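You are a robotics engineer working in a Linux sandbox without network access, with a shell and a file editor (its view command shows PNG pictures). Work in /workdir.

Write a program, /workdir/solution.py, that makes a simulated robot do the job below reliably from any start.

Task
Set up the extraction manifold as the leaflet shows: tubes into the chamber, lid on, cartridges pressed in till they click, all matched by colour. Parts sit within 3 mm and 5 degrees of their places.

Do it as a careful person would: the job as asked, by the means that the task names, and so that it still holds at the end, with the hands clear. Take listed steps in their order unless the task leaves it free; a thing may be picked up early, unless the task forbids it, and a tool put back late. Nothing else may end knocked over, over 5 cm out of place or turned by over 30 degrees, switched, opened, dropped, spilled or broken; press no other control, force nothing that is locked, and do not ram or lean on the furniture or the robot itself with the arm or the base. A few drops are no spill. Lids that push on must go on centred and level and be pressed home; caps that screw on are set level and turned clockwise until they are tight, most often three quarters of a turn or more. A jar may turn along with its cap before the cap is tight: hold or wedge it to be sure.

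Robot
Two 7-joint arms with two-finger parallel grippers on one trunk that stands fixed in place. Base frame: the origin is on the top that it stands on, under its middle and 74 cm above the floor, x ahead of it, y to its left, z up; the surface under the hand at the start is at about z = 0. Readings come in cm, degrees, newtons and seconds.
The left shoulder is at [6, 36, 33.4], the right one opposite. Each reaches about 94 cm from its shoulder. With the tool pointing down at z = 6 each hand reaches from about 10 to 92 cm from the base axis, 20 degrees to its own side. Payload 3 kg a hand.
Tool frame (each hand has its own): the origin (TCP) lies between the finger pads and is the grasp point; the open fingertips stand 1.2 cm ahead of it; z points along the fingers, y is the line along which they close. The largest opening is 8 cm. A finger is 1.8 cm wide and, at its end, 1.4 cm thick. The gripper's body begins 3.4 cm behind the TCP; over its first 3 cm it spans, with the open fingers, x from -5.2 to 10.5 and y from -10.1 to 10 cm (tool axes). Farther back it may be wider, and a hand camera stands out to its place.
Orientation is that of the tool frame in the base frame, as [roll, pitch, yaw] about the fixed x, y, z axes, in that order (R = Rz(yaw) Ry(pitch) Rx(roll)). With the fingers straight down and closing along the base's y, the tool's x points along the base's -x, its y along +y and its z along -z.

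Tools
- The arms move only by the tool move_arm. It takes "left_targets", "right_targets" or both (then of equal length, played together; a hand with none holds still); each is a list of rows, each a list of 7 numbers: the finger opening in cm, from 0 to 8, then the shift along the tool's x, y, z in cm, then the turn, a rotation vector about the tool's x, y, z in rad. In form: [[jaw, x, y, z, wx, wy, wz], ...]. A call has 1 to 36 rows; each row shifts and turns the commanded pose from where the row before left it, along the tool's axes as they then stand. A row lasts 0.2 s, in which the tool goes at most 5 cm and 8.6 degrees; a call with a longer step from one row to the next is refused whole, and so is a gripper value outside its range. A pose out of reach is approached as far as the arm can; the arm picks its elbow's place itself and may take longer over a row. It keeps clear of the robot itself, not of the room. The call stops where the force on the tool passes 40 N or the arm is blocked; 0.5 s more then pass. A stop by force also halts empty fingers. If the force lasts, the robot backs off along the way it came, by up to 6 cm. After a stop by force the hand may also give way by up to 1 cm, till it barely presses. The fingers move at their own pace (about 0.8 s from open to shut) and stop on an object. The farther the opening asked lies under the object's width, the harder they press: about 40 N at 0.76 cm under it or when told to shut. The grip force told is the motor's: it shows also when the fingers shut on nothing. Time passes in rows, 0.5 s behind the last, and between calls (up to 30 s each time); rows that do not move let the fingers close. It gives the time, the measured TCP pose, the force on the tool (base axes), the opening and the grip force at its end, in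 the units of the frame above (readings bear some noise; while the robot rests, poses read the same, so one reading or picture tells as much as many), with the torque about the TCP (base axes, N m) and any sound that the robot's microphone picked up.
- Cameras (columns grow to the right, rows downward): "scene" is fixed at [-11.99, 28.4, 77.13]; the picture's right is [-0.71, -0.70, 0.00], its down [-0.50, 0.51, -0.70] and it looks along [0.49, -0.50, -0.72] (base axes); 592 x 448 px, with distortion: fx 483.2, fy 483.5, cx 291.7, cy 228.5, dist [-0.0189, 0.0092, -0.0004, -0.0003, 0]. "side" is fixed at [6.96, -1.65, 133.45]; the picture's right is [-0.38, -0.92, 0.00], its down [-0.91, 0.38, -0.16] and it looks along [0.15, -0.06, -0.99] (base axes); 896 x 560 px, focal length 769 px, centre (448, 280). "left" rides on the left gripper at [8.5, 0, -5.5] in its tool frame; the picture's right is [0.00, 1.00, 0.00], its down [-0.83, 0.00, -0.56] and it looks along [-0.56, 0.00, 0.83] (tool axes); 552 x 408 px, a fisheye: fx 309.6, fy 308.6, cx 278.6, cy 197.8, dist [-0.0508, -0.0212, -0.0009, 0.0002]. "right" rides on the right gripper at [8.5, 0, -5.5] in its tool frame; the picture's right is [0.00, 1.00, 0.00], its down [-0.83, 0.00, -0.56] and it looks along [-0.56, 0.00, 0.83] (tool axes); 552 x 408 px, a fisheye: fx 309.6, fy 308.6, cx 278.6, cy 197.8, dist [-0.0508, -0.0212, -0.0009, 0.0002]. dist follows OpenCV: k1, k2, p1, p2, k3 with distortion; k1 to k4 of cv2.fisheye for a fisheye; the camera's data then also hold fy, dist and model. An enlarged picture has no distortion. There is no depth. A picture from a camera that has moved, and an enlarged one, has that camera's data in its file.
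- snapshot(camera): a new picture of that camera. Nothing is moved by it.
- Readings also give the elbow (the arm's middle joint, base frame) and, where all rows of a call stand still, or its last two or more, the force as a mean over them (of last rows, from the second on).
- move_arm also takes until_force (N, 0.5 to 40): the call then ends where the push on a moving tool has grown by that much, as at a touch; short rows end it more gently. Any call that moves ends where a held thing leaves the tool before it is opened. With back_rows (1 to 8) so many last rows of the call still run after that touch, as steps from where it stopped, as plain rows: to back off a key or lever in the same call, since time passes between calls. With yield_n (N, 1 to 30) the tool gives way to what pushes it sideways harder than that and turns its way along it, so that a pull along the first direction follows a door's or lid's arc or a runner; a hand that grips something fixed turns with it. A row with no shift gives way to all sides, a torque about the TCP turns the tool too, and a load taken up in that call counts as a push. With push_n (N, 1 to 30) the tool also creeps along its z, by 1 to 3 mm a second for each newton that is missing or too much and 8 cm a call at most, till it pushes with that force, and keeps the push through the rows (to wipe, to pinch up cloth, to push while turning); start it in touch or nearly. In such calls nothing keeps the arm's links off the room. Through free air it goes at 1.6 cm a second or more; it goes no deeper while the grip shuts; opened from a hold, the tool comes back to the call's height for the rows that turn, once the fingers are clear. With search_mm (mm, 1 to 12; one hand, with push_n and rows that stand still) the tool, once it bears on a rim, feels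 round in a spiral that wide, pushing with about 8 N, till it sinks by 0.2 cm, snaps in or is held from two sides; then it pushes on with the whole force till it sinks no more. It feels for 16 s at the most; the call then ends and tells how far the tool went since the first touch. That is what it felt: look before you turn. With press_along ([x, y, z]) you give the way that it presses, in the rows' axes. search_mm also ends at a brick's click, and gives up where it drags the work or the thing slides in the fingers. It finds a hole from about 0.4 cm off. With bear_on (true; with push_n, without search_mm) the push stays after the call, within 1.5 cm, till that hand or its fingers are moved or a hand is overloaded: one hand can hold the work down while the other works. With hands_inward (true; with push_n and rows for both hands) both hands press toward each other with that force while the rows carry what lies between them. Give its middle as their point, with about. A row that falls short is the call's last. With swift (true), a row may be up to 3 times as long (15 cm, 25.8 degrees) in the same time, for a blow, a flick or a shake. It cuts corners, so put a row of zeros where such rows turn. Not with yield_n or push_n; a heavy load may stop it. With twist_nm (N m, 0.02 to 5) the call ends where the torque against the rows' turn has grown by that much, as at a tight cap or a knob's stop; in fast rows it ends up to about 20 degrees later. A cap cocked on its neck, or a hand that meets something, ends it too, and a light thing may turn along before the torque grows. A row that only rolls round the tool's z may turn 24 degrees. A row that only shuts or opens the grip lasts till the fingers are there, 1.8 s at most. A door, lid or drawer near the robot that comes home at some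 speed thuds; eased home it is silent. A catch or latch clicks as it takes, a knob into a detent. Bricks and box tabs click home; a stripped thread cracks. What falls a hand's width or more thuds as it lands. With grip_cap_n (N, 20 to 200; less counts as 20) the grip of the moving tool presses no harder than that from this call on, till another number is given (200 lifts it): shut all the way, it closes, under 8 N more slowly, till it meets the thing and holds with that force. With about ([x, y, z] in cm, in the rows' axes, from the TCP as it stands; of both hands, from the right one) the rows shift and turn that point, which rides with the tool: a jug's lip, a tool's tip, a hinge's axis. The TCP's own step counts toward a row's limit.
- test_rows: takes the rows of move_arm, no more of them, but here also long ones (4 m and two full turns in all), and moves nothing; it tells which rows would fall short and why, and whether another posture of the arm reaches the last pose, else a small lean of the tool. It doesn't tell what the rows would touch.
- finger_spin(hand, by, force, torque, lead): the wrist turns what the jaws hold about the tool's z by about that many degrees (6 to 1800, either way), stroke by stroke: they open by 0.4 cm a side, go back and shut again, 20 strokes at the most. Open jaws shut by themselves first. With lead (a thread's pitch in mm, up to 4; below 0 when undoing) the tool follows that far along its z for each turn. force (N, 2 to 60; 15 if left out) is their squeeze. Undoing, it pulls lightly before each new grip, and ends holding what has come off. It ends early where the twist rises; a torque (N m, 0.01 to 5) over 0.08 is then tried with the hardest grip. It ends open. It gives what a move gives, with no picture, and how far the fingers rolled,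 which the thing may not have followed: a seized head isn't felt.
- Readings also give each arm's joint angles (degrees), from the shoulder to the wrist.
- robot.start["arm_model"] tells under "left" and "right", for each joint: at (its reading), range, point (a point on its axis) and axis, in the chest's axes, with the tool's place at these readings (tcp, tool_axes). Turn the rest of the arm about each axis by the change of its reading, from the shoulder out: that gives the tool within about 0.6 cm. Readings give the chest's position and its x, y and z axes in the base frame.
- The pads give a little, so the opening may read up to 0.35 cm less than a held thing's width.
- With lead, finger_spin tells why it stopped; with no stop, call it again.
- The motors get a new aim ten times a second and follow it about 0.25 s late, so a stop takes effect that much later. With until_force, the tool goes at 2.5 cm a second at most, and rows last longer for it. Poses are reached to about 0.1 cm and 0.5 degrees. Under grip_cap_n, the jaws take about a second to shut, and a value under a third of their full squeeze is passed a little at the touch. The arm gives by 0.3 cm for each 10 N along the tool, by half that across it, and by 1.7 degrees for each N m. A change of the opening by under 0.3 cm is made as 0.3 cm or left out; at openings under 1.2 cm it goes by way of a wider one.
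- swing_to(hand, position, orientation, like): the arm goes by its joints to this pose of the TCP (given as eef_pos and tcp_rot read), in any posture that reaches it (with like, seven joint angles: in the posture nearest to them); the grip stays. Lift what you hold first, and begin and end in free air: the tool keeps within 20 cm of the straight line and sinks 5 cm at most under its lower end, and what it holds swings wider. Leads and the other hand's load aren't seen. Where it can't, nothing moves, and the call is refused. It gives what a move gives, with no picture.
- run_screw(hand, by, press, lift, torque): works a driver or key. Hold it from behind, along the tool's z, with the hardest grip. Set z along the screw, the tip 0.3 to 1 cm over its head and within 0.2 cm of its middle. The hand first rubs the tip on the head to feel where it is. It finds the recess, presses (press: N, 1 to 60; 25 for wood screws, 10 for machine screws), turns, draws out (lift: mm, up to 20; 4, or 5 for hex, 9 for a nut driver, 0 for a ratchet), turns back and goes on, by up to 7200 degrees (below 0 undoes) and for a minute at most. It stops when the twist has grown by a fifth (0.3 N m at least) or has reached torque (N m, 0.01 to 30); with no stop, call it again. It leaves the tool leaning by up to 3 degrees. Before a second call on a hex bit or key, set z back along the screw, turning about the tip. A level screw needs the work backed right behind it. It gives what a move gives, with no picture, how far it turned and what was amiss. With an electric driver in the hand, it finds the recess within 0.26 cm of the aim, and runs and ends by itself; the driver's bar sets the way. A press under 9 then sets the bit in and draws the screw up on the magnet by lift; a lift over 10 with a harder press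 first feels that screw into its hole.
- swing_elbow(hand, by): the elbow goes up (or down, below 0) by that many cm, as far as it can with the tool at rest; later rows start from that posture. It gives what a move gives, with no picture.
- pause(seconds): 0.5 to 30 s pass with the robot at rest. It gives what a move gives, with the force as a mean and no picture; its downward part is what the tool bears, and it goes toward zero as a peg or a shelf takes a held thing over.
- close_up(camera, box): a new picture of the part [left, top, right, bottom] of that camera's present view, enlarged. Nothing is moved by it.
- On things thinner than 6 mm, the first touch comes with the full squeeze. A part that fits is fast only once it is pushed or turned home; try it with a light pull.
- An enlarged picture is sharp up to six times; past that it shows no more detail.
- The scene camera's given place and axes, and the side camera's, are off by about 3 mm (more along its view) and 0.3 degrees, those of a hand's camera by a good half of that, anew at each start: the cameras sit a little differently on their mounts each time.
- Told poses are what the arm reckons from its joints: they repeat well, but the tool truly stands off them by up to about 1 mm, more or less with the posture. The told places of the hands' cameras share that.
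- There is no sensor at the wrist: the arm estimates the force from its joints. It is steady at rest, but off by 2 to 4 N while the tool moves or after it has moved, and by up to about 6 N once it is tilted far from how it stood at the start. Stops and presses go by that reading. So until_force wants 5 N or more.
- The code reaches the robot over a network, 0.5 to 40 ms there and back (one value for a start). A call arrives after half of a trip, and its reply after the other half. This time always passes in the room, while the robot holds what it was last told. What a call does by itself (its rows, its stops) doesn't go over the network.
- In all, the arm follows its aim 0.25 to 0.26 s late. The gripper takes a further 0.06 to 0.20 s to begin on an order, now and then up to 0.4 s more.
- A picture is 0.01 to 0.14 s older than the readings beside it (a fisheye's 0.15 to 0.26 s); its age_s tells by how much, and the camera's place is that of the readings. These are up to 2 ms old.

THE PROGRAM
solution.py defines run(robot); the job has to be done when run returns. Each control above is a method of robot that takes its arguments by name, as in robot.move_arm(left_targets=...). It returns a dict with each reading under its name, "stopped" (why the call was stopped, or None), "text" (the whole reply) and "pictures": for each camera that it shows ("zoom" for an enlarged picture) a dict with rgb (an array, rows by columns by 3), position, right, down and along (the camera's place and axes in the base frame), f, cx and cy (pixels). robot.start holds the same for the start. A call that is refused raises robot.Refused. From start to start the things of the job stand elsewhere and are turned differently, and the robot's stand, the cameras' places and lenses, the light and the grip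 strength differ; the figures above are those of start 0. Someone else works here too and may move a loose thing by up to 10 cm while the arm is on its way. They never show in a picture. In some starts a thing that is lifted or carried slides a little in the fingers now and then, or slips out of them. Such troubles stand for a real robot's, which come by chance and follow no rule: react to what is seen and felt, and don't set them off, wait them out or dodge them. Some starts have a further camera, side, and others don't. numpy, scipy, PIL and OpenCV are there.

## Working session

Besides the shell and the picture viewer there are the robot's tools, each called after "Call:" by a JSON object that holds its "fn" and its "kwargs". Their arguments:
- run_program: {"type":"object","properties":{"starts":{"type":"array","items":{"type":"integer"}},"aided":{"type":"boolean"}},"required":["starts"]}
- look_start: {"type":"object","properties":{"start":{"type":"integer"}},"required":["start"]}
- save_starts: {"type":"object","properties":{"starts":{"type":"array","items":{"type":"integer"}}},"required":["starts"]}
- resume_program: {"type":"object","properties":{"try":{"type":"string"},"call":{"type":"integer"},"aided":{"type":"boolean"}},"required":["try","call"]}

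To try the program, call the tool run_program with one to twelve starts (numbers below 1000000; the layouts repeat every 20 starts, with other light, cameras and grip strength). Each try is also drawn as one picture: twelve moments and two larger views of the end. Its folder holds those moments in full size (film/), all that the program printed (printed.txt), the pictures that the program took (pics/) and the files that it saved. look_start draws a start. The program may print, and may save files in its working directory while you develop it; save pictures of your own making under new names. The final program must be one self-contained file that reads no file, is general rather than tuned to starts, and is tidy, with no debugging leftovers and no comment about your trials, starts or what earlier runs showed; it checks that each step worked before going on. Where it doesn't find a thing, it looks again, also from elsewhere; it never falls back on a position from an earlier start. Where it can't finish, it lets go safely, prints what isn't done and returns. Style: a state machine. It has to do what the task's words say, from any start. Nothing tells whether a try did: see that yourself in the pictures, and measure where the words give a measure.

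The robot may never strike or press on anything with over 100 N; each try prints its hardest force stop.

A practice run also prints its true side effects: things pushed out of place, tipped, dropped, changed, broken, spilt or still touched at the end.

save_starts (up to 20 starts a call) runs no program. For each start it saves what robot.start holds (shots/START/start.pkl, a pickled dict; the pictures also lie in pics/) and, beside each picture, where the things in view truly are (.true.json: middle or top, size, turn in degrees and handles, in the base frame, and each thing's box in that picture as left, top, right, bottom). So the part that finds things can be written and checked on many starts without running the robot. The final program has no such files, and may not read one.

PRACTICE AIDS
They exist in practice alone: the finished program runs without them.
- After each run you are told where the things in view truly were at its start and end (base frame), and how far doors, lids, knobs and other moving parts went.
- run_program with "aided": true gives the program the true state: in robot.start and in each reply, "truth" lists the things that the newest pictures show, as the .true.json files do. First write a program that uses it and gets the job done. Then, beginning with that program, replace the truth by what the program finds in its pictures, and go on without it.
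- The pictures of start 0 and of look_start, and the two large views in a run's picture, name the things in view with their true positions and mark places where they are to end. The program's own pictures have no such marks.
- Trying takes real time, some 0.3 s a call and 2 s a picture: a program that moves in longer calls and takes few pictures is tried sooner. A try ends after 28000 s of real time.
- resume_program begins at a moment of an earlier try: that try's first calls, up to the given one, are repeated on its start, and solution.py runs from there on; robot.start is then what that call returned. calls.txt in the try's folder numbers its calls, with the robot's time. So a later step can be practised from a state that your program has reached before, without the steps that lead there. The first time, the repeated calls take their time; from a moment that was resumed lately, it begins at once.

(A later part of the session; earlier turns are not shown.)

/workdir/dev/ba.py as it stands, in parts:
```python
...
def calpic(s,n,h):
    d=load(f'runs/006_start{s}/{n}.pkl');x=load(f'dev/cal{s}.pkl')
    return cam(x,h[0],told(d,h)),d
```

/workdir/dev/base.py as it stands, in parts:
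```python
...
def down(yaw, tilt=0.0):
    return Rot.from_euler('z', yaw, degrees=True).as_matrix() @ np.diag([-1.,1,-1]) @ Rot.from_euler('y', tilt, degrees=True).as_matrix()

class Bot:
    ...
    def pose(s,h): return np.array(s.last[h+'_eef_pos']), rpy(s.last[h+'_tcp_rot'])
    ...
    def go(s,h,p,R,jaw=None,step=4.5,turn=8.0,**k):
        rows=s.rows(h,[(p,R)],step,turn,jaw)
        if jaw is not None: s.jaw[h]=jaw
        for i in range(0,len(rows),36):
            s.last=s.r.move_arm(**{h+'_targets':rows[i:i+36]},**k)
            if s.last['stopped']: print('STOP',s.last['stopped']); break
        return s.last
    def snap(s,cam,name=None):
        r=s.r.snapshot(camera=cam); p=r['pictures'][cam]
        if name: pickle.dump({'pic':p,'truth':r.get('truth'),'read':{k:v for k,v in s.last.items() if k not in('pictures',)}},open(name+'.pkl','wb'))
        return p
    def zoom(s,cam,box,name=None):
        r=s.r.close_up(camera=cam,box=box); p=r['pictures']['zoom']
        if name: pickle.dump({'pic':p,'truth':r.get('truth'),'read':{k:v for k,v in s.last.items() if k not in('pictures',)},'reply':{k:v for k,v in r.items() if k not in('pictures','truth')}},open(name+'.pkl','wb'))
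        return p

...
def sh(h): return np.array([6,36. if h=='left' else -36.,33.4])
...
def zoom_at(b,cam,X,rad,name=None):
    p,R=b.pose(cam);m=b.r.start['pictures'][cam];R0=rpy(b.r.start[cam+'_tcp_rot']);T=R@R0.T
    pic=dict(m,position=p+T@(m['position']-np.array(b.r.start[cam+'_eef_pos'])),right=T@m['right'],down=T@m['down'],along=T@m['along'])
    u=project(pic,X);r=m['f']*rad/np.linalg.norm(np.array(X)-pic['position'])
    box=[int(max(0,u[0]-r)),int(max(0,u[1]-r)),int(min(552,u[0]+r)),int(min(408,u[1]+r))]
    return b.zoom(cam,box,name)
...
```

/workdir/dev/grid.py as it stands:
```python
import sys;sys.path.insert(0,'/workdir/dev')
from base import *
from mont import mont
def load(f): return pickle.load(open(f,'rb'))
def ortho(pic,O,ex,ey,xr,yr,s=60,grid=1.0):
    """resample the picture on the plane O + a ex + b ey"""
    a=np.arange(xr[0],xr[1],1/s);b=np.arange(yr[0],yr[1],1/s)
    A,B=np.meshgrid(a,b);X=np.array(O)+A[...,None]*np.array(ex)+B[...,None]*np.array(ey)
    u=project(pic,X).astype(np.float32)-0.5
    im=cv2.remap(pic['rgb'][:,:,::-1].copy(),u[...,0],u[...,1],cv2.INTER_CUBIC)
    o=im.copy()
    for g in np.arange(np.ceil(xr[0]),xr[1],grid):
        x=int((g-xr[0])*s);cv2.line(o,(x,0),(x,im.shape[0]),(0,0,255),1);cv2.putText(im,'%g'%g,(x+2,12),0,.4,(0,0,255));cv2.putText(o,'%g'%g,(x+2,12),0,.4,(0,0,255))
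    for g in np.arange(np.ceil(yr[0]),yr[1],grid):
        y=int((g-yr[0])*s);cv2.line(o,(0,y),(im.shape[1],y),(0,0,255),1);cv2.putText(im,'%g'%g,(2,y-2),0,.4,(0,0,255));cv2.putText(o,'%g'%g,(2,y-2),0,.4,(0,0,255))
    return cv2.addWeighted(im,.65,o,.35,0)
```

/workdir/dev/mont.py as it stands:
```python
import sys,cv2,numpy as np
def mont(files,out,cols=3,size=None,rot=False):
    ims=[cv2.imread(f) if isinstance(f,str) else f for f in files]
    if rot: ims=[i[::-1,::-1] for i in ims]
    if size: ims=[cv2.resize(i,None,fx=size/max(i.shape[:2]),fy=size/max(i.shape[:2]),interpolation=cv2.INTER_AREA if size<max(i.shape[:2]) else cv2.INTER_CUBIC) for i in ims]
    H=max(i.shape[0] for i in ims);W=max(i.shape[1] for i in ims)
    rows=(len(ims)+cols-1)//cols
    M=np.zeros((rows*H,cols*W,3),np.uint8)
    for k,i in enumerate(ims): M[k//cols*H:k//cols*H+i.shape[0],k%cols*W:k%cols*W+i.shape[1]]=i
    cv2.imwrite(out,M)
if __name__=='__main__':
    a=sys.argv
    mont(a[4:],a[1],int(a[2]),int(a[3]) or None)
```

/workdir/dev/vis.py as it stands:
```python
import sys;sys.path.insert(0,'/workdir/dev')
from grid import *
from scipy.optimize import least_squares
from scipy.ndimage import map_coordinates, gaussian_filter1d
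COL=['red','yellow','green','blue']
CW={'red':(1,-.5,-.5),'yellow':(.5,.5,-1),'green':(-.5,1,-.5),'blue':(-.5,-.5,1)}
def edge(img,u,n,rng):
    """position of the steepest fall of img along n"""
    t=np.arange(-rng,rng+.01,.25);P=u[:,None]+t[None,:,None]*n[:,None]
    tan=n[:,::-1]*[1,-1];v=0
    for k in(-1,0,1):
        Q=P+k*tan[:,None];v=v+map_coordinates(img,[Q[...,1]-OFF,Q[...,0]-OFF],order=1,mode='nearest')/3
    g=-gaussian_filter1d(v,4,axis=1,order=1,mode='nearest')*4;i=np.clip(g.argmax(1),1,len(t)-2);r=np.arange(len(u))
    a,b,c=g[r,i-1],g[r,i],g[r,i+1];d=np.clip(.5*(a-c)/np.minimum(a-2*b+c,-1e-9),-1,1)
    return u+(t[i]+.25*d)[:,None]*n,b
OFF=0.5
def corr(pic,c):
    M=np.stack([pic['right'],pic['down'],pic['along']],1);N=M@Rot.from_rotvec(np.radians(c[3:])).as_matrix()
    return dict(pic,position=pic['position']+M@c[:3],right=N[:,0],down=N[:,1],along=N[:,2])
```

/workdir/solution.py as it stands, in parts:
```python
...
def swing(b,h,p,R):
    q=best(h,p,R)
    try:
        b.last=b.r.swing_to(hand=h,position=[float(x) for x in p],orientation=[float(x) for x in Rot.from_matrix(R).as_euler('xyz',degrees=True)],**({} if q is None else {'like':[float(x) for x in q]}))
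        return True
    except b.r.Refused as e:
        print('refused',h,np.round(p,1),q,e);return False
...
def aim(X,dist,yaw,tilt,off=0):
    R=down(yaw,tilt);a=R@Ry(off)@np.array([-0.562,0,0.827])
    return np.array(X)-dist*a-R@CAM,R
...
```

View /tmp/a.png

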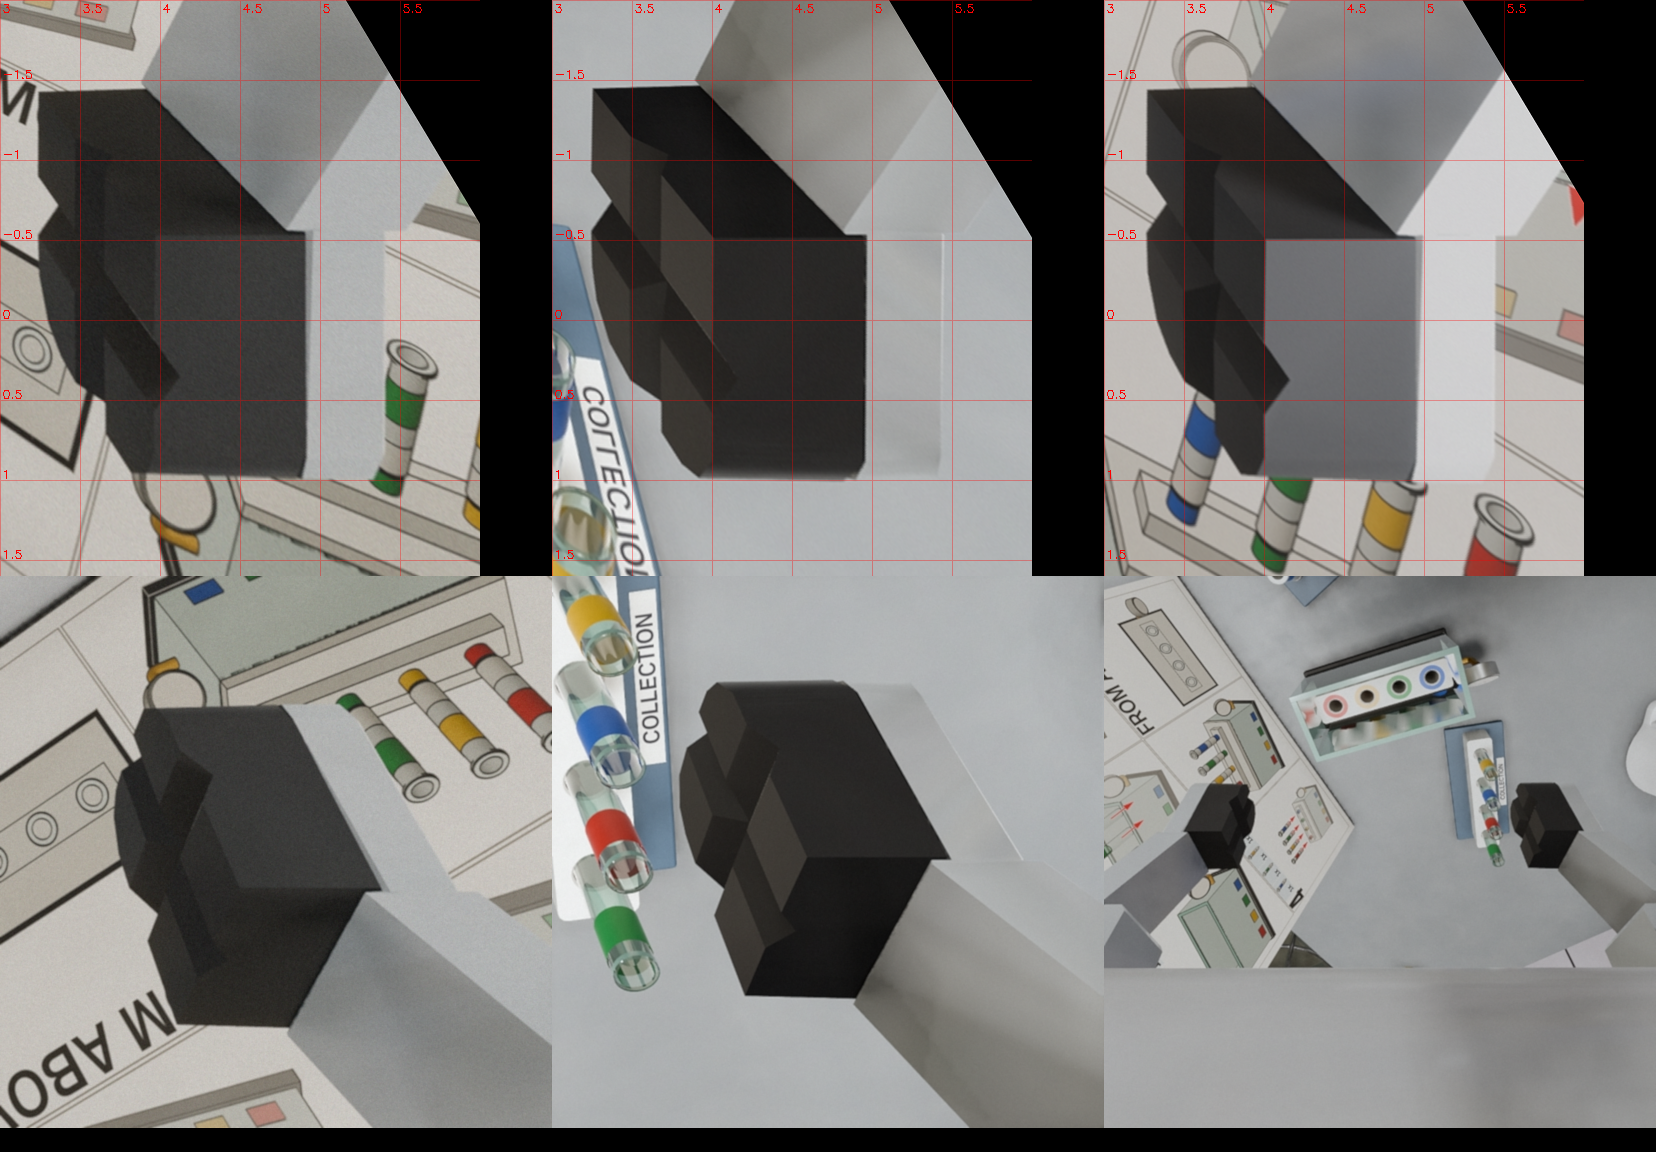

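```bash
cd /workdir; cat > /tmp/t.py <<'E'
import sys;sys.path.insert(0,'dev')
from ba import *
ims=[]
p,d=calpic(13,'lid2','left');R=Rz(-101);L=np.array([22.7,-19.7,0]);ez=np.array([0,0,-1.])
ims.append(ortho(p,L,R[:,0],ez,(-10,2),(-6,1),70,.5))
K=np.array([29.35,-20.95,0])
ims.append(ortho(p,K,R[:,0],ez,(-10,2),(-9,0),70,.5))
p,d=calpic(13,'lid4','left')
ims.append(ortho(p,L-9*R[:,0],R[:,1],ez,(-7,5),(-5,1),70,.5))
p,d=calpic(13,'lid1','left')
ims.append(ortho(p,L+[0,0,3.4],R[:,0],-R[:,1],(-10,2),(-4.5,4.5),70,.5))
mont(ims,'/tmp/a.png',2)
E
python3 /tmp/t.py
```

```text
(no output)
```

View /tmp/a.png

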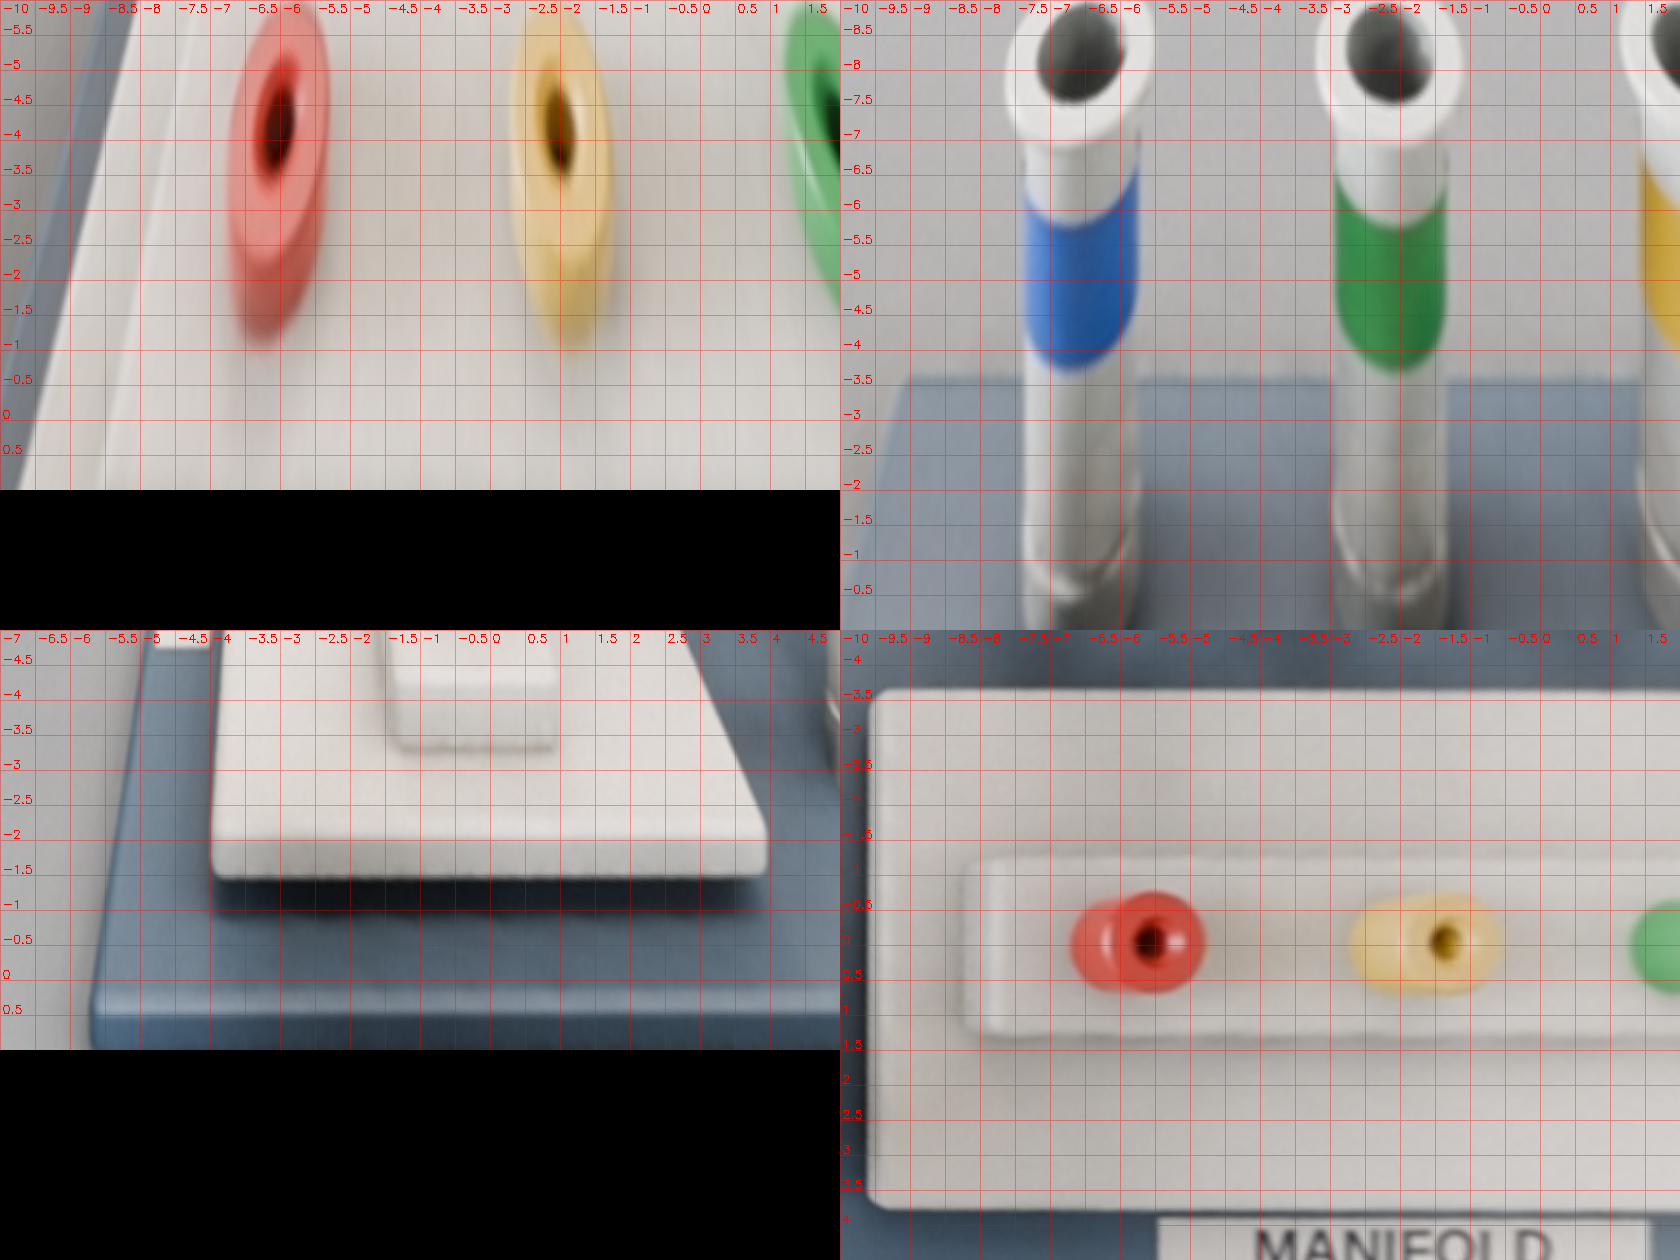

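```bash
cd /workdir; cat dev/base.py > solution.py; cat >> solution.py <<'E'
LOG=open('log.txt','w')
def log(*a): print(*a,file=LOG,flush=True)
def show(tag,r,h): log(' ',tag,r[h+'_eef_pos'],'F',r[h+'_ft_force'],'w',r[h+'_grip_width'],r[h+'_finger_force'],'t',r['clock'],[l[:150] for l in r['text'].split('\n') if not l.startswith(('left_','right_','chest','clock')) and 'joints allow' not in l])
def run(robot):
    b=Bot(robot)
    def truth(name):
        r=robot.snapshot(camera='side'); return [t for t in r['truth'] if t['name']==name]
    def near(name,p):
        ts=[t for t in b.last['truth'] if t['name']==name]
        return min(ts,key=lambda t:np.linalg.norm(np.array(t['centre'])-p)) if ts else None
    def pt(tag,name,p):
        t=near(name,p); log('   truth',tag,t and (t['centre'],t['tilt'],t['yaw']))
    T=robot.start['truth']; get=lambda n:[t for t in T if t['name']==n]
    ch=get('manifold chamber')[0];cy=ch['yaw'];C=np.array(ch['centre'])-Rz(cy)@[1.75,0,0];C[2]=0
    for h in('left','right'):
        p,R=b.pose(h); b.go(h,[p[0],p[1],40],R)
    park={'left':([35,65,40],down(45)),'right':([35,-65,40],down(-45))}
    b.go('left',*park['left'])
    def yawfor(h,p,y):
        az=np.degrees(np.arctan2(*(np.array(p)-sh(h))[1::-1]))+(35 if h=='right' else -35)
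        return az+(y-az+90)%180-90
    h='right'; b.go(h,[35,-10,32],down(45))
    for k,t in enumerate(get('collection tube')):
        P=np.array(t['centre']);P[2]=0;R=down(yawfor(h,P,t['yaw']))
        show('hover',b.go(h,P+[0,0,20],R,jaw=3.5),h);b.snap(h);pt('hover','collection tube',P)
        show('down',b.go(h,P+[0,0,7.4],R,step=2),h);pt('down','collection tube',P)
        show('shut',b.go(h,P+[0,0,7.4],R,jaw=0,grip_cap_n=[25,40,200,200][k]),h)
        show('lift1',b.go(h,P+[0,0,8.4],R,step=.5),h);pt('l1','collection tube',P)
        show('lift',b.go(h,P+[0,0,20],R,step=2),h);pt('lift','collection tube',P+[0,0,17])
        if b.last[h+'_grip_width']<1: b.go(h,P+[0,0,20],R,jaw=3.5);continue
        H=C+Rz(cy)@[4*k-6,0,0];R=down(yawfor(h,H,cy))
        show('over',b.go(h,H+[0,0,20],R),h);zoom_at(b,h,H+[0,0,17],5,'tube%d'%k);pt('over','collection tube',H+[0,0,17])
        show('pre',b.go(h,H+[0,0,12.2],R,step=2),h);b.snap(h,'tubepre%d'%k)
        show('ins',b.go(h,H+[0,0,6.5],R,step=.5,until_force=6),h);pt('ins','collection tube',H)
        p,_=b.pose(h)
        show('open',b.go(h,p,R,jaw=2.4),h)
        show('up',b.go(h,H+[0,0,20],R,step=2),h);pt('up','collection tube',H)
    b.go(h,[35,-10,32],down(45));b.go(h,*park[h])
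    h='left';b.go(h,[35,10,32],down(-45))
    t=get('manifold lid')[0];P=np.array(t['centre']);P[2]=0
    y0=yawfor(h,P,t['yaw']);y1=y0+(cy-t['yaw']+180)%360-180
    if not -200<y1<60: d=180 if y1<-200 else -180;y0+=d;y1+=d
    log('lid yaws',y0,y1);R=down(y0)
    show('hover',b.go(h,P+[0,0,20],R,jaw=5),h);b.snap(h);pt('hover','manifold lid',P)
    show('down',b.go(h,P+[0,0,3.55],R,step=2),h)
    show('shut',b.go(h,P+[0,0,3.55],R,jaw=0),h);b.snap(h,'lidgrip')
    show('lift',b.go(h,P+[0,0,18],R,step=2),h);pt('lift','manifold lid',P)
    R=down(y1)
    show('over',b.go(h,C+[0,0,18],R),h);b.snap(h,'lidover');pt('over','manifold lid',P);b.zoom('scene',[100,100,450,350])
    show('pre',b.go(h,C+[0,0,13],R,step=2),h);b.snap(h,'lidpre')
    show('ins',b.go(h,C+[0,0,9.5],R,step=.3,until_force=10),h);pt('ins','manifold lid',C)
    p,_=b.pose(h)
    show('push',b.go(h,p-[0,0,1],R,step=.2,until_force=20),h);pt('push','manifold lid',C)
    p,_=b.pose(h)
    show('open',b.go(h,p,R,jaw=5),h)
    show('up',b.go(h,C+[0,0,24],R,step=2),h);pt('up','manifold lid',C);pt('ch','manifold chamber',C)
    lid=near('manifold lid',C);top=lid['foot_top_z'][1];LC=np.array(lid['centre']);LC[2]=0
    for k,t in enumerate(get('extraction cartridge')):
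        P=np.array(t['centre']);P[2]=0;R=down(yawfor(h,P,t['yaw']))
        show('hover',b.go(h,P+[0,0,28],R,jaw=3.6),h);b.snap(h);pt('hover','extraction cartridge',P)
        show('down',b.go(h,P+[0,0,7.0],R,step=2),h)
        show('shut',b.go(h,P+[0,0,7.0],R,jaw=0),h)
        show('lift1',b.go(h,P+[0,0,8.5],R,step=.5),h)
        show('lift',b.go(h,P+[0,0,28],R,step=2),h);pt('lift','extraction cartridge',P+[0,0,25])
        if b.last[h+'_grip_width']<1: b.go(h,P+[0,0,28],R,jaw=3.6);continue
        zoom_at(b,h,P+[0,0,25],5,'cart%d'%k)
        H=LC+Rz(lid['yaw'])@[6-4*k,0,0];R=down(yawfor(h,H,cy))
        show('over',b.go(h,H+[0,0,28],R),h);pt('over','extraction cartridge',H+[0,0,25])
        show('pre',b.go(h,H+[0,0,top+6.6],R,step=2),h);zoom_at(b,h,H+[0,0,top+1],3,'cartpre%d'%k)
        show('ins',b.go(h,H+[0,0,top+4],R,step=.2,until_force=6),h);pt('ins','extraction cartridge',H+[0,0,15])
        for j in range(8):
            p,_=b.pose(h)
            r=b.go(h,p-[0,0,.15],R);show('push',r,h)
            if 'click' in r['text'] or r['stopped'] or r[h+'_ft_force'][2]>30: break
        pt('push','extraction cartridge',H+[0,0,15])
        p,_=b.pose(h)
        show('open',b.go(h,p,R,jaw=3.6),h)
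        show('up',b.go(h,H+[0,0,28],R,step=2),h);pt('up','extraction cartridge',H+[0,0,15])
    b.go(h,*park[h]);b.snap('side')
E
```

```text
(no output)
```

Call:
{"fn": "run_program", "kwargs": {"starts": [8], "aided": true}}

```text
start 8: the program ran to its end; ended at 214 s after 154 calls; force stops 2, the hardest at 102 N; side effects: none; picture: runs/007_start8/film.png
truly, at the start (base frame, cm): manifold chamber middle [32.2, 3.8, 4.8], turned 162.0 degrees; collection tube middle [34.4, 29.9, 4.6], turned -116.0 degrees; collection tube middle [32.5, 25.9, 4.6], turned -116.0 degrees; collection tube middle [30.6, 22.0, 4.6], turned -116.0 degrees; collection tube middle [28.7, 18.0, 4.6], turned -116.0 degrees; manifold lid middle [28.1, -20.5, 2.6], turned -86.0 degrees; extraction cartridge middle [34.4, -13.4, 4.7], turned -86.0 degrees; extraction cartridge middle [34.7, -17.8, 4.7], turned -86.0 degrees; extraction cartridge middle [35.0, -22.2, 4.7], turned -86.0 degrees; extraction cartridge middle [35.4, -26.6, 4.7], turned -86.0 degrees; manifold leaflet middle [58.0, -2.3, 13.3], turned -97.0 degrees; cartridge holder middle [29.7, -20.4, 1.0], turned -86.0 degrees; lens wipe box middle [64.0, -46.0, 3.5], turned -97.0 degrees; label tape roll middle [64.0, 54.0, 1.0], turned -90.0 degrees
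truly, at the end (base frame, cm): manifold chamber middle [32.2, 4.2, 4.8], turned 162.0 degrees; collection tube middle [39.5, 1.7, 4.8], turned -11.0 degrees; collection tube middle [35.7, 3.0, 4.8], turned -8.0 degrees; collection tube middle [30.6, 22.0, 4.6], turned -115.0 degrees; collection tube middle [28.1, 5.5, 4.8], turned -26.0 degrees; manifold lid middle [30.0, -20.9, 2.6], turned -85.0 degrees; extraction cartridge middle [23.0, -26.2, 1.7], turned 89.0 degrees; extraction cartridge middle [30.0, -23.0, 7.2], turned -18.0 degrees; extraction cartridge middle [21.4, -14.9, 1.4], turned -48.0 degrees; extraction cartridge middle [32.6, -5.1, 0.9], turned 20.0 degrees
STOP stopped in row 12 (right hand): the force on the tool changed by as much as was asked; the commanded pose now lies on the row's line, as far along as the tool got
STOP stopped in row 12 (right hand): the force on the tool changed by as much as was asked; the commanded pose now lies on the row's line, as far along as the tool got
STOP stopped in row 4 (right hand): the held thing left the tool; the commanded pose is now the measured one
STOP stopped in row 12 (right hand): the force on the tool changed by as much as was asked; the commanded pose now lies on the row's line, as far along as the tool got
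STOP stopped in row 1 (left hand): the force on the tool passed its limit at 43 N (the readings are from after the stop); the commanded pose is now the measured one
STOP stopped in row 1 (left hand): the force on the tool passed its limit at 102 N (the readings are from after the stop); the commanded pose is now the measured one
STOP stopped in row 6 (left hand): the force on the tool changed by as much as was asked; the commanded pose now lies on the row's line, as far along as the tool got
STOP stopped in row 6 (left hand): the force on the tool changed by as much as was asked; the commanded pose now lies on the row's line, as far along as the tool got
STOP stopped in row 3 (left hand): the force on the tool changed by as much as was asked; the commanded pose now lies on the row's line, as far along as the tool got
STOP stopped in row 5 (left hand): the force on the tool changed by as much as was asked; the commanded pose now lies on the row's line, as far along as the tool got
```

```bash
cd /workdir; head -80 runs/007_start8/log.txt | cut -c1-190 | sed 's/stopped in row//; s/the force on the tool changed.*/TOUCH/'
```

```text
  hover [34.54, 29.95, 19.93] F [2.9, -1.4, -1.1] w 3.51 0.0 t 9.7 []
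   truth hover ([34.4, 29.9, 4.6], 0, -116.0)
  down [34.43, 29.89, 7.43] F [2.3, -1.5, -0.4] w 3.51 0.1 t 11.6 []
   truth down ([34.4, 29.9, 4.6], 0, -116.0)
  shut [34.43, 29.86, 7.39] F [2.5, -1.1, -0.3] w 1.6 25.1 t 12.8 []
  lift1 [34.41, 29.93, 8.42] F [2.2, -1.4, -0.8] w 1.6 24.5 t 14.0 []
   truth l1 ([34.4, 29.9, 5.6], 0, -116.0)
  lift [34.34, 29.98, 19.98] F [2.3, -1.3, -0.3] w 1.6 25.0 t 15.7 []
   truth lift ([34.4, 30.0, 17.2], 0, -116.0)
  over [39.61, 1.36, 19.99] F [2.7, -0.1, 1.1] w 1.6 25.0 t 18.9 []
   truth over ([39.6, 1.4, 17.2], 0, -18.0)
  pre [39.56, 1.44, 12.18] F [0.5, -0.2, 0.1] w 1.6 24.6 t 20.2 []
  ins [39.64, 1.45, 7.57] F [1.7, 0.1, -1.0] w 1.6 24.8 t 23.1 [" 12 (right hand): TOUCH
   truth ins ([39.6, 1.5, 4.8], 0, -17.0)
  open [39.64, 1.45, 7.74] F [0.4, -2.8, 4.4] w 2.19 0.0 t 24.4 []
  up [39.45, 1.34, 19.81] F [3.1, -2.6, -1.3] w 2.39 0.1 t 26.3 []
   truth up ([39.6, 1.5, 4.8], 0, -17.0)
  hover [32.63, 25.93, 20.06] F [2.4, -0.2, 0.1] w 3.5 0.1 t 29.4 []
   truth hover ([32.5, 25.9, 4.6], 0, -116.0)
  down [32.5, 25.98, 7.46] F [2.2, -1.9, 0.5] w 3.5 0.0 t 31.3 []
   truth down ([32.5, 25.9, 4.6], 0, -116.0)
  shut [32.49, 25.8, 7.39] F [2.9, -1.5, 0.8] w 1.6 31.1 t 32.5 []
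  lift1 [32.54, 25.89, 8.38] F [0.2, -0.7, -0.6] w 1.6 31.1 t 33.6 []
   truth l1 ([32.6, 26.0, 5.5], 0, -115.0)
  lift [32.53, 25.89, 20.04] F [0.8, -0.5, -1.9] w 1.6 30.9 t 35.4 []
   truth lift ([32.5, 26.0, 17.2], 0, -115.0)
  over [35.67, 2.61, 20.04] F [2.0, 0.4, 1.2] w 1.6 30.8 t 38.5 []
   truth over ([35.6, 2.6, 17.2], 1, -18.0)
  pre [35.71, 2.77, 12.15] F [1.9, -0.1, 1.0] w 1.6 30.8 t 39.8 []
  ins [35.79, 2.64, 7.59] F [1.4, -1.9, 1.1] w 1.6 31.3 t 42.7 [" 12 (right hand): TOUCH
   truth ins ([35.7, 2.7, 4.8], 1, -17.0)
  open [35.8, 2.67, 7.75] F [0.6, -2.3, 5.1] w 2.2 0.0 t 43.9 []
  up [35.78, 2.6, 19.81] F [1.5, -0.3, -1.4] w 2.39 0.0 t 45.8 []
   truth up ([35.8, 2.7, 4.8], 0, -17.0)
  hover [30.57, 22.01, 20.13] F [1.8, -1.2, 0.6] w 3.5 0.2 t 48.9 []
   truth hover ([30.6, 22.0, 4.6], 0, -116.0)
  down [30.63, 21.98, 7.44] F [0.3, -0.3, 0.1] w 3.5 0.1 t 50.9 []
   truth down ([30.6, 22.0, 4.6], 0, -116.0)
  shut [30.66, 21.96, 7.34] F [0.5, -0.6, 1.1] w 1.6 31.1 t 52.1 []
  lift1 [30.55, 22.02, 8.38] F [2.1, -1.0, -1.1] w 1.6 31.0 t 53.2 []
   truth l1 ([30.5, 22.1, 5.6], 0, -116.0)
  lift [30.64, 22.01, 15.57] F [2.5, -2.7, -0.8] w 0.0 25.0 t 54.3 [' 4 (right hand): the held thing left the tool; the commanded pose is now the measured one']
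   truth lift ([30.6, 22.0, 4.6], 1, -115.0)
  hover [28.7, 18.01, 19.98] F [0.1, 1.6, -0.8] w 3.5 0.0 t 56.2 []
   truth hover ([28.6, 18.1, 4.6], 0, -116.0)
  down [28.61, 17.98, 7.4] F [1.5, -1.0, 0.6] w 3.5 0.0 t 58.2 []
   truth down ([28.6, 18.1, 4.6], 0, -116.0)
  shut [28.71, 18.01, 7.38] F [0.8, -1.2, 0.7] w 1.6 30.9 t 59.4 []
  lift1 [28.69, 17.95, 8.43] F [0.0, -0.5, -0.4] w 1.6 30.9 t 60.5 []
   truth l1 ([28.7, 18.1, 5.6], 0, -116.0)
  lift [28.69, 17.92, 20.0] F [1.9, 1.7, -0.7] w 1.6 31.3 t 62.2 []
   truth lift ([28.7, 18.0, 17.2], 0, -116.0)
  over [28.12, 5.16, 19.88] F [2.0, -1.4, -1.1] w 1.6 31.0 t 65.5 []
   truth over ([28.0, 5.2, 17.1], 0, -19.0)
  pre [28.21, 5.12, 12.19] F [1.2, -1.3, 1.5] w 1.6 31.0 t 66.9 []
  ins [28.19, 5.13, 7.56] F [2.1, -0.7, 1.8] w 1.6 30.7 t 69.8 [" 12 (right hand): TOUCH
   truth ins ([28.1, 5.2, 4.8], 1, -18.0)
  open [28.22, 5.17, 7.77] F [2.1, -2.0, 5.4] w 2.19 0.0 t 71.0 []
  up [28.09, 5.03, 19.83] F [0.5, -1.6, -0.5] w 2.39 0.2 t 72.9 []
   truth up ([28.1, 5.1, 4.8], 0, -18.0)
lid yaws -86.0 -198.0
  hover [28.05, -20.58, 20.21] F [-1.1, -0.6, -1.2] w 5.0 0.0 t 84.7 []
   truth hover ([28.1, -20.5, 2.6], 0, -86.0)
  down [28.37, -20.9, 4.66] F [-0.8, 2.8, 20.6] w 5.0 0.0 t 87.1 []
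  shut [28.32, -20.85, 4.65] F [-0.4, -2.0, -0.6] w 2.03 1.9 t 88.0 ['stops so far: 1, the hardest at 43 N', ' 1 (left hand): the force on the tool passed its limit at 43 N (th
  lift [28.23, -20.5, 18.05] F [-0.5, -0.8, -1.0] w 0.0 23.5 t 90.0 ['stops so far: 1, the hardest at 43 N']
   truth lift ([30.1, -20.4, 2.6], 0, -86.0)
  over [33.83, 3.34, 17.96] F [0.3, -1.3, -0.1] w 0.0 23.9 t 94.0 ['stops so far: 1, the hardest at 43 N']
   truth over ([30.1, -20.4, 2.6], 0, -86.0)
  pre [33.84, 3.26, 12.97] F [1.2, -1.2, -0.3] w 0.0 24.0 t 95.2 ['stops so far: 1, the hardest at 43 N']
  ins [33.82, 3.24, 9.54] F [0.6, -1.1, -1.0] w 0.0 23.5 t 98.1 ['stops so far: 1, the hardest at 43 N']
   truth ins ([30.1, -20.4, 2.6], 0, -86.0)
  push [33.85, 3.27, 8.52] F [0.0, -1.6, 0.2] w 0.0 24.1 t 99.6 ['stops so far: 1, the hardest at 43 N']
   truth push ([30.1, -20.4, 2.6], 0, -86.0)
  open [33.85, 3.25, 8.75] F [1.0, -1.3, 3.4] w 3.34 0.1 t 100.8 ['stops so far: 2, the hardest at 102 N', ' 1 (left hand): the force on the tool passed its limit at 102 N (the
  up [33.81, 3.3, 23.78] F [1.3, -2.1, -13.8] w 3.9 0.0 t 102.9 ['stops so far: 2, the hardest at 102 N']
   truth up ([30.1, -20.4, 2.6], 0, -86.0)
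   truth ch ([32.1, 3.9, 19.5], 0, 161.0)
  hover [34.46, -13.46, 28.36] F [-0.1, -1.5, -1.3] w 3.59 0.0 t 106.5 ['heard: thud', 'stops so far: 2, the hardest at 102 N']
   truth hover ([34.4, -13.4, 4.7], 0, -86.0)
```

```bash
cd /workdir; sed -n '81,103p' runs/007_start8/log.txt | sed "s/'stops so far[^']*'//; s/stopped in row//; s/the force on the tool changed.*/TOUCH/" | cut -c1-150; cat > /tmp/t.py <<'E'
import sys;sys.path.insert(0,'dev')
from grid import *
D='runs/007_start8/'
ims=[load(D+n+'.pkl')['pic']['rgb'][::-1,::-1,::-1] for n in ['tube0','tube1','tubepre1','cart0','cart1','cart3']]
mont(ims,'/tmp/a.png',3)
E
python3 /tmp/t.py
```

```text
  down [34.39, -13.35, 6.99] F [-0.7, -0.9, -1.2] w 3.59 0.0 t 109.2 []
  shut [34.4, -13.44, 6.98] F [-0.8, -0.6, 0.3] w 1.56 30.8 t 110.4 []
  lift1 [34.39, -13.36, 8.55] F [-1.0, -1.1, -1.4] w 1.56 30.5 t 111.7 []
  lift [34.34, -13.37, 27.93] F [-0.4, -0.5, -1.5] w 1.56 31.2 t 114.2 []
   truth lift ([34.3, -13.5, 25.6], 0, -86.0)
  over [30.55, -26.43, 27.97] F [-0.3, -2.0, -0.4] w 1.56 31.5 t 116.6 []
   truth over ([30.6, -26.4, 25.7], 0, -18.0)
  pre [30.48, -26.47, 10.99] F [-0.2, -1.4, -0.3] w 1.56 31.6 t 118.9 []
  ins [30.59, -26.4, 10.38] F [-0.2, -1.2, 0.3] w 1.56 30.9 t 120.7 [, " 6 (left hand): TOUCH
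   truth ins ([30.8, -26.4, 8.1], 3, -17.0)
  push [30.49, -26.42, 10.38] F [0.5, -1.2, 1.3] w 1.56 31.1 t 121.4 []
  push [30.49, -26.44, 10.38] F [0.1, -2.7, 6.3] w 1.56 31.0 t 122.1 []
  push [30.51, -26.46, 10.38] F [1.0, -1.0, 7.0] w 1.56 30.7 t 122.8 []
  push [30.51, -26.46, 10.38] F [-0.5, 1.2, 10.0] w 1.56 31.1 t 123.6 []
  push [30.52, -26.47, 10.37] F [-0.8, 1.9, 12.1] w 1.56 30.7 t 124.3 []
  push [30.54, -26.52, 10.37] F [-1.1, 3.0, 16.1] w 1.56 31.1 t 125.0 []
  push [30.58, -26.53, 10.37] F [-1.3, 4.7, 18.8] w 1.56 30.9 t 125.7 []
  push [30.58, -26.57, 10.36] F [-1.6, 2.9, 22.3] w 1.56 30.9 t 126.4 []
   truth push ([30.7, -26.5, 8.0], 2, -17.0)
  open [30.49, -26.41, 9.16] F [0.0, -1.0, -0.6] w 3.55 0.1 t 128.2 []
  up [30.56, -26.23, 27.99] F [1.3, -0.6, -1.0] w 3.55 0.0 t 130.8 []
   truth up ([35.4, -26.6, 4.7], 0, -86.0)
  hover [34.71, -17.89, 28.04] F [-1.5, -0.8, -0.4] w 3.55 0.2 t 133.1 []
```

View /tmp/a.png

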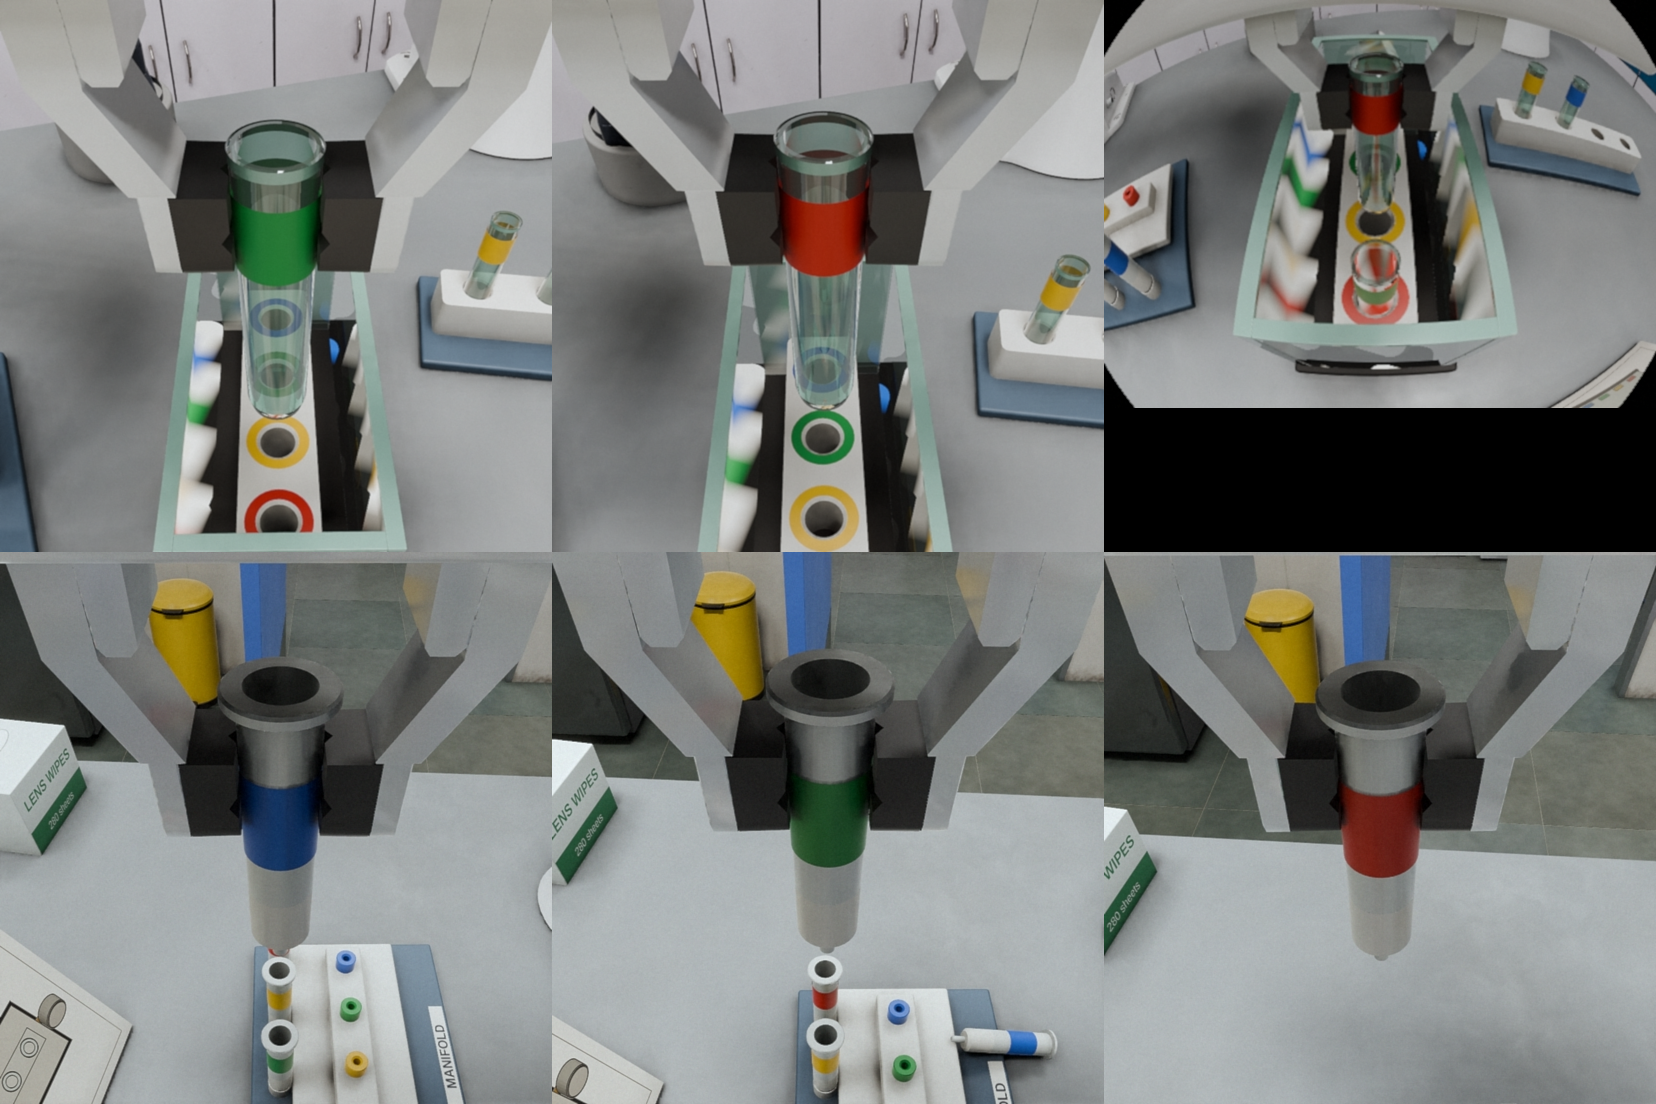

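```bash
cd /workdir; python3 - <<'E'
s=open('solution.py').read()
a=s.index("    h='right'; b.go(h,[35,-10,32]"); e=s.index("    h='left';b.go(h,[35,10,32]")
s=s[:a]+"    b.go('right',*park['right'])\n"+s[e:]
s=s.replace("y0=yawfor(h,P,t['yaw']);y1=y0+(cy-t['yaw']+180)%360-180","y0=yawfor(h,P,t['yaw']+90);y1=y0+(cy-t['yaw']+180)%360-180")
s=s.replace("jaw=5),h);b.snap(h);pt('hover','manifold lid',P)","jaw=6.4),h);b.snap(h,'lidhover');pt('hover','manifold lid',P)")
s=s.replace("P+[0,0,3.55],R,step=2","P+[0,0,4.75],R,step=2,until_force=8").replace("P+[0,0,3.55]","P+[0,0,4.75]")
s=s.replace("show('pre',b.go(h,C+[0,0,13],R,step=2),h);b.snap(h,'lidpre')","show('pre',b.go(h,C+[0,0,14.5],R,step=2),h);b.snap(h,'lidpre')").replace("C+[0,0,9.5],R,step=.3","C+[0,0,12],R,step=.3").replace("C+[0,0,18]","C+[0,0,19]")
s=s.replace("""    p,_=b.pose(h)
    show('push',b.go(h,p-[0,0,1],R,step=.2,until_force=20),h);pt('push','manifold lid',C)
    p,_=b.pose(h)
    show('open',b.go(h,p,R,jaw=5),h)""","""    b.last=robot.move_arm(left_targets=[[0,0,0,0,0,0,0]]*8,push_n=20);show('push',b.last,h);pt('push','manifold lid',C);b.snap(h,'lidon')
    p,_=b.pose(h)
    show('open',b.go(h,p,R,jaw=6.4),h)""")
s=s.replace("""P=np.array(t['centre']);P[2]=0;R=down(yawfor(h,P,t['yaw']))
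        show('hover',b.go(h,P+[0,0,28]""","""P=np.array(t['centre']);P[2]=0;R=down(yawfor(h,P,t['yaw']));P=P+R[:,0]*[0,.25,0,.0][k]
        show('hover',b.go(h,P+[0,0,28]""")
a=s.index("        for j in range(8):"); e=s.index("        pt('push','extraction cartridge'")
s=s[:a]+"""        if k==0:
          for j in range(10):
            p,_=b.pose(h)
            r=b.go(h,p-[0,0,.15],R);show('push',r,h)
            if 'click' in r['text'] or r['stopped'] or r[h+'_ft_force'][2]>30: break
        elif k==2:
            b.last=robot.move_arm(left_targets=[[0,0,0,0,0,0,0]]*15,push_n=28);show('pushn',b.last,h);log(b.last['text'][-300:])
        else:
            b.last=robot.move_arm(left_targets=[[0,0,0,0,0,0,0]]*2,push_n=28,search_mm=4);show('search',b.last,h);log({k:v for k,v in b.last.items() if not k.startswith(('left_','right_','chest','text','truth'))})
"""+s[e:]
s=s.replace("        p,_=b.pose(h)\n        show('open',b.go(h,p,R,jaw=3.6),h)","        zoom_at(b,h,H+[0,0,top+1],3,'cartin%d'%k);p,_=b.pose(h)\n        show('open',b.go(h,p,R,jaw=3.6),h)")
s=s.replace("b.go(h,*park[h]);b.snap('side')","p,R=aim(C+[0,0,14],25,yawfor(h,C,cy+90),-30);swing(b,h,p,R);b.last=robot.pause(seconds=.5);zoom_at(b,h,C+[0,0,12],12,'final')")
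open('solution.py','w').write(s)
E
```

```text
(no output)
```

Call:
{"fn": "run_program", "kwargs": {"starts": [1], "aided": true}}

```text
start 1: the program ran to its end; ended at 151 s after 93 calls; force stops 1, the hardest at 40 N; side effects: none; picture: runs/008_start1/film.png
truly, at the start (base frame, cm): manifold chamber middle [28.7, 9.1, 4.8], turned 60.0 degrees; collection tube middle [35.4, 41.7, 4.6], turned -94.0 degrees; collection tube middle [35.1, 37.3, 4.6], turned -94.0 degrees; collection tube middle [34.8, 32.9, 4.6], turned -94.0 degrees; collection tube middle [34.5, 28.5, 4.6], turned -94.0 degrees; manifold lid middle [27.9, -18.9, 2.6], turned -87.0 degrees; extraction cartridge middle [34.4, -11.9, 4.7], turned -87.0 degrees; extraction cartridge middle [34.6, -16.3, 4.7], turned -87.0 degrees; extraction cartridge middle [34.8, -20.7, 4.7], turned -87.0 degrees; extraction cartridge middle [35.1, -25.1, 4.7], turned -87.0 degrees; manifold leaflet middle [57.8, 12.1, 13.3], turned -101.0 degrees; collection tube holder middle [34.9, 35.1, 1.7], turned -94.0 degrees; lens wipe box middle [64.0, -41.0, 3.5], turned -97.0 degrees; label tape roll middle [64.0, 59.0, 1.0], turned -90.0 degrees; cartridge holder middle [29.5, -18.8, 1.0], turned -87.0 degrees
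truly, at the end (base frame, cm): manifold chamber middle [28.7, 9.1, 4.8], turned 60.0 degrees; collection tube middle [35.4, 41.7, 4.6], turned -94.0 degrees; collection tube middle [35.1, 37.3, 4.6], turned -94.0 degrees; collection tube middle [34.8, 32.9, 4.6], turned -94.0 degrees; collection tube middle [34.5, 28.5, 4.6], turned -94.0 degrees; manifold lid middle [27.8, 7.6, 10.8], turned 60.0 degrees; extraction cartridge middle [30.9, 12.8, 15.4], turned -121.0 degrees; extraction cartridge middle [28.9, 9.3, 15.4], turned -121.0 degrees; extraction cartridge middle [19.1, 9.2, 0.9], turned -50.0 degrees; extraction cartridge middle [24.7, 2.7, 15.8], turned -97.0 degrees; collection tube holder middle [34.9, 35.1, 1.7], turned -94.0 degrees; cartridge holder middle [29.5, -18.8, 1.0], turned -87.0 degrees; manifold leaflet middle [57.8, 12.1, 13.3], turned -101.0 degrees
STOP stopped in row 8 (left hand): the force on the tool changed by as much as was asked; the commanded pose now lies on the row's line, as far along as the tool got
STOP stopped in row 1 (left hand): the force on the tool passed its limit at 40 N (the readings are from after the stop); the commanded pose is now the measured one
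STOP stopped in row 7 (left hand): the force on the tool changed by as much as was asked; the commanded pose now lies on the row's line, as far along as the tool got
STOP stopped in row 6 (left hand): the force on the tool changed by as much as was asked; the commanded pose now lies on the row's line, as far along as the tool got
STOP stopped in row 5 (left hand): the force on the tool changed by as much as was asked; the commanded pose now lies on the row's line, as far along as the tool got
STOP stopped in row 6 (left hand): the force on the tool changed by as much as was asked; the commanded pose now lies on the row's line, as far along as the tool got
```

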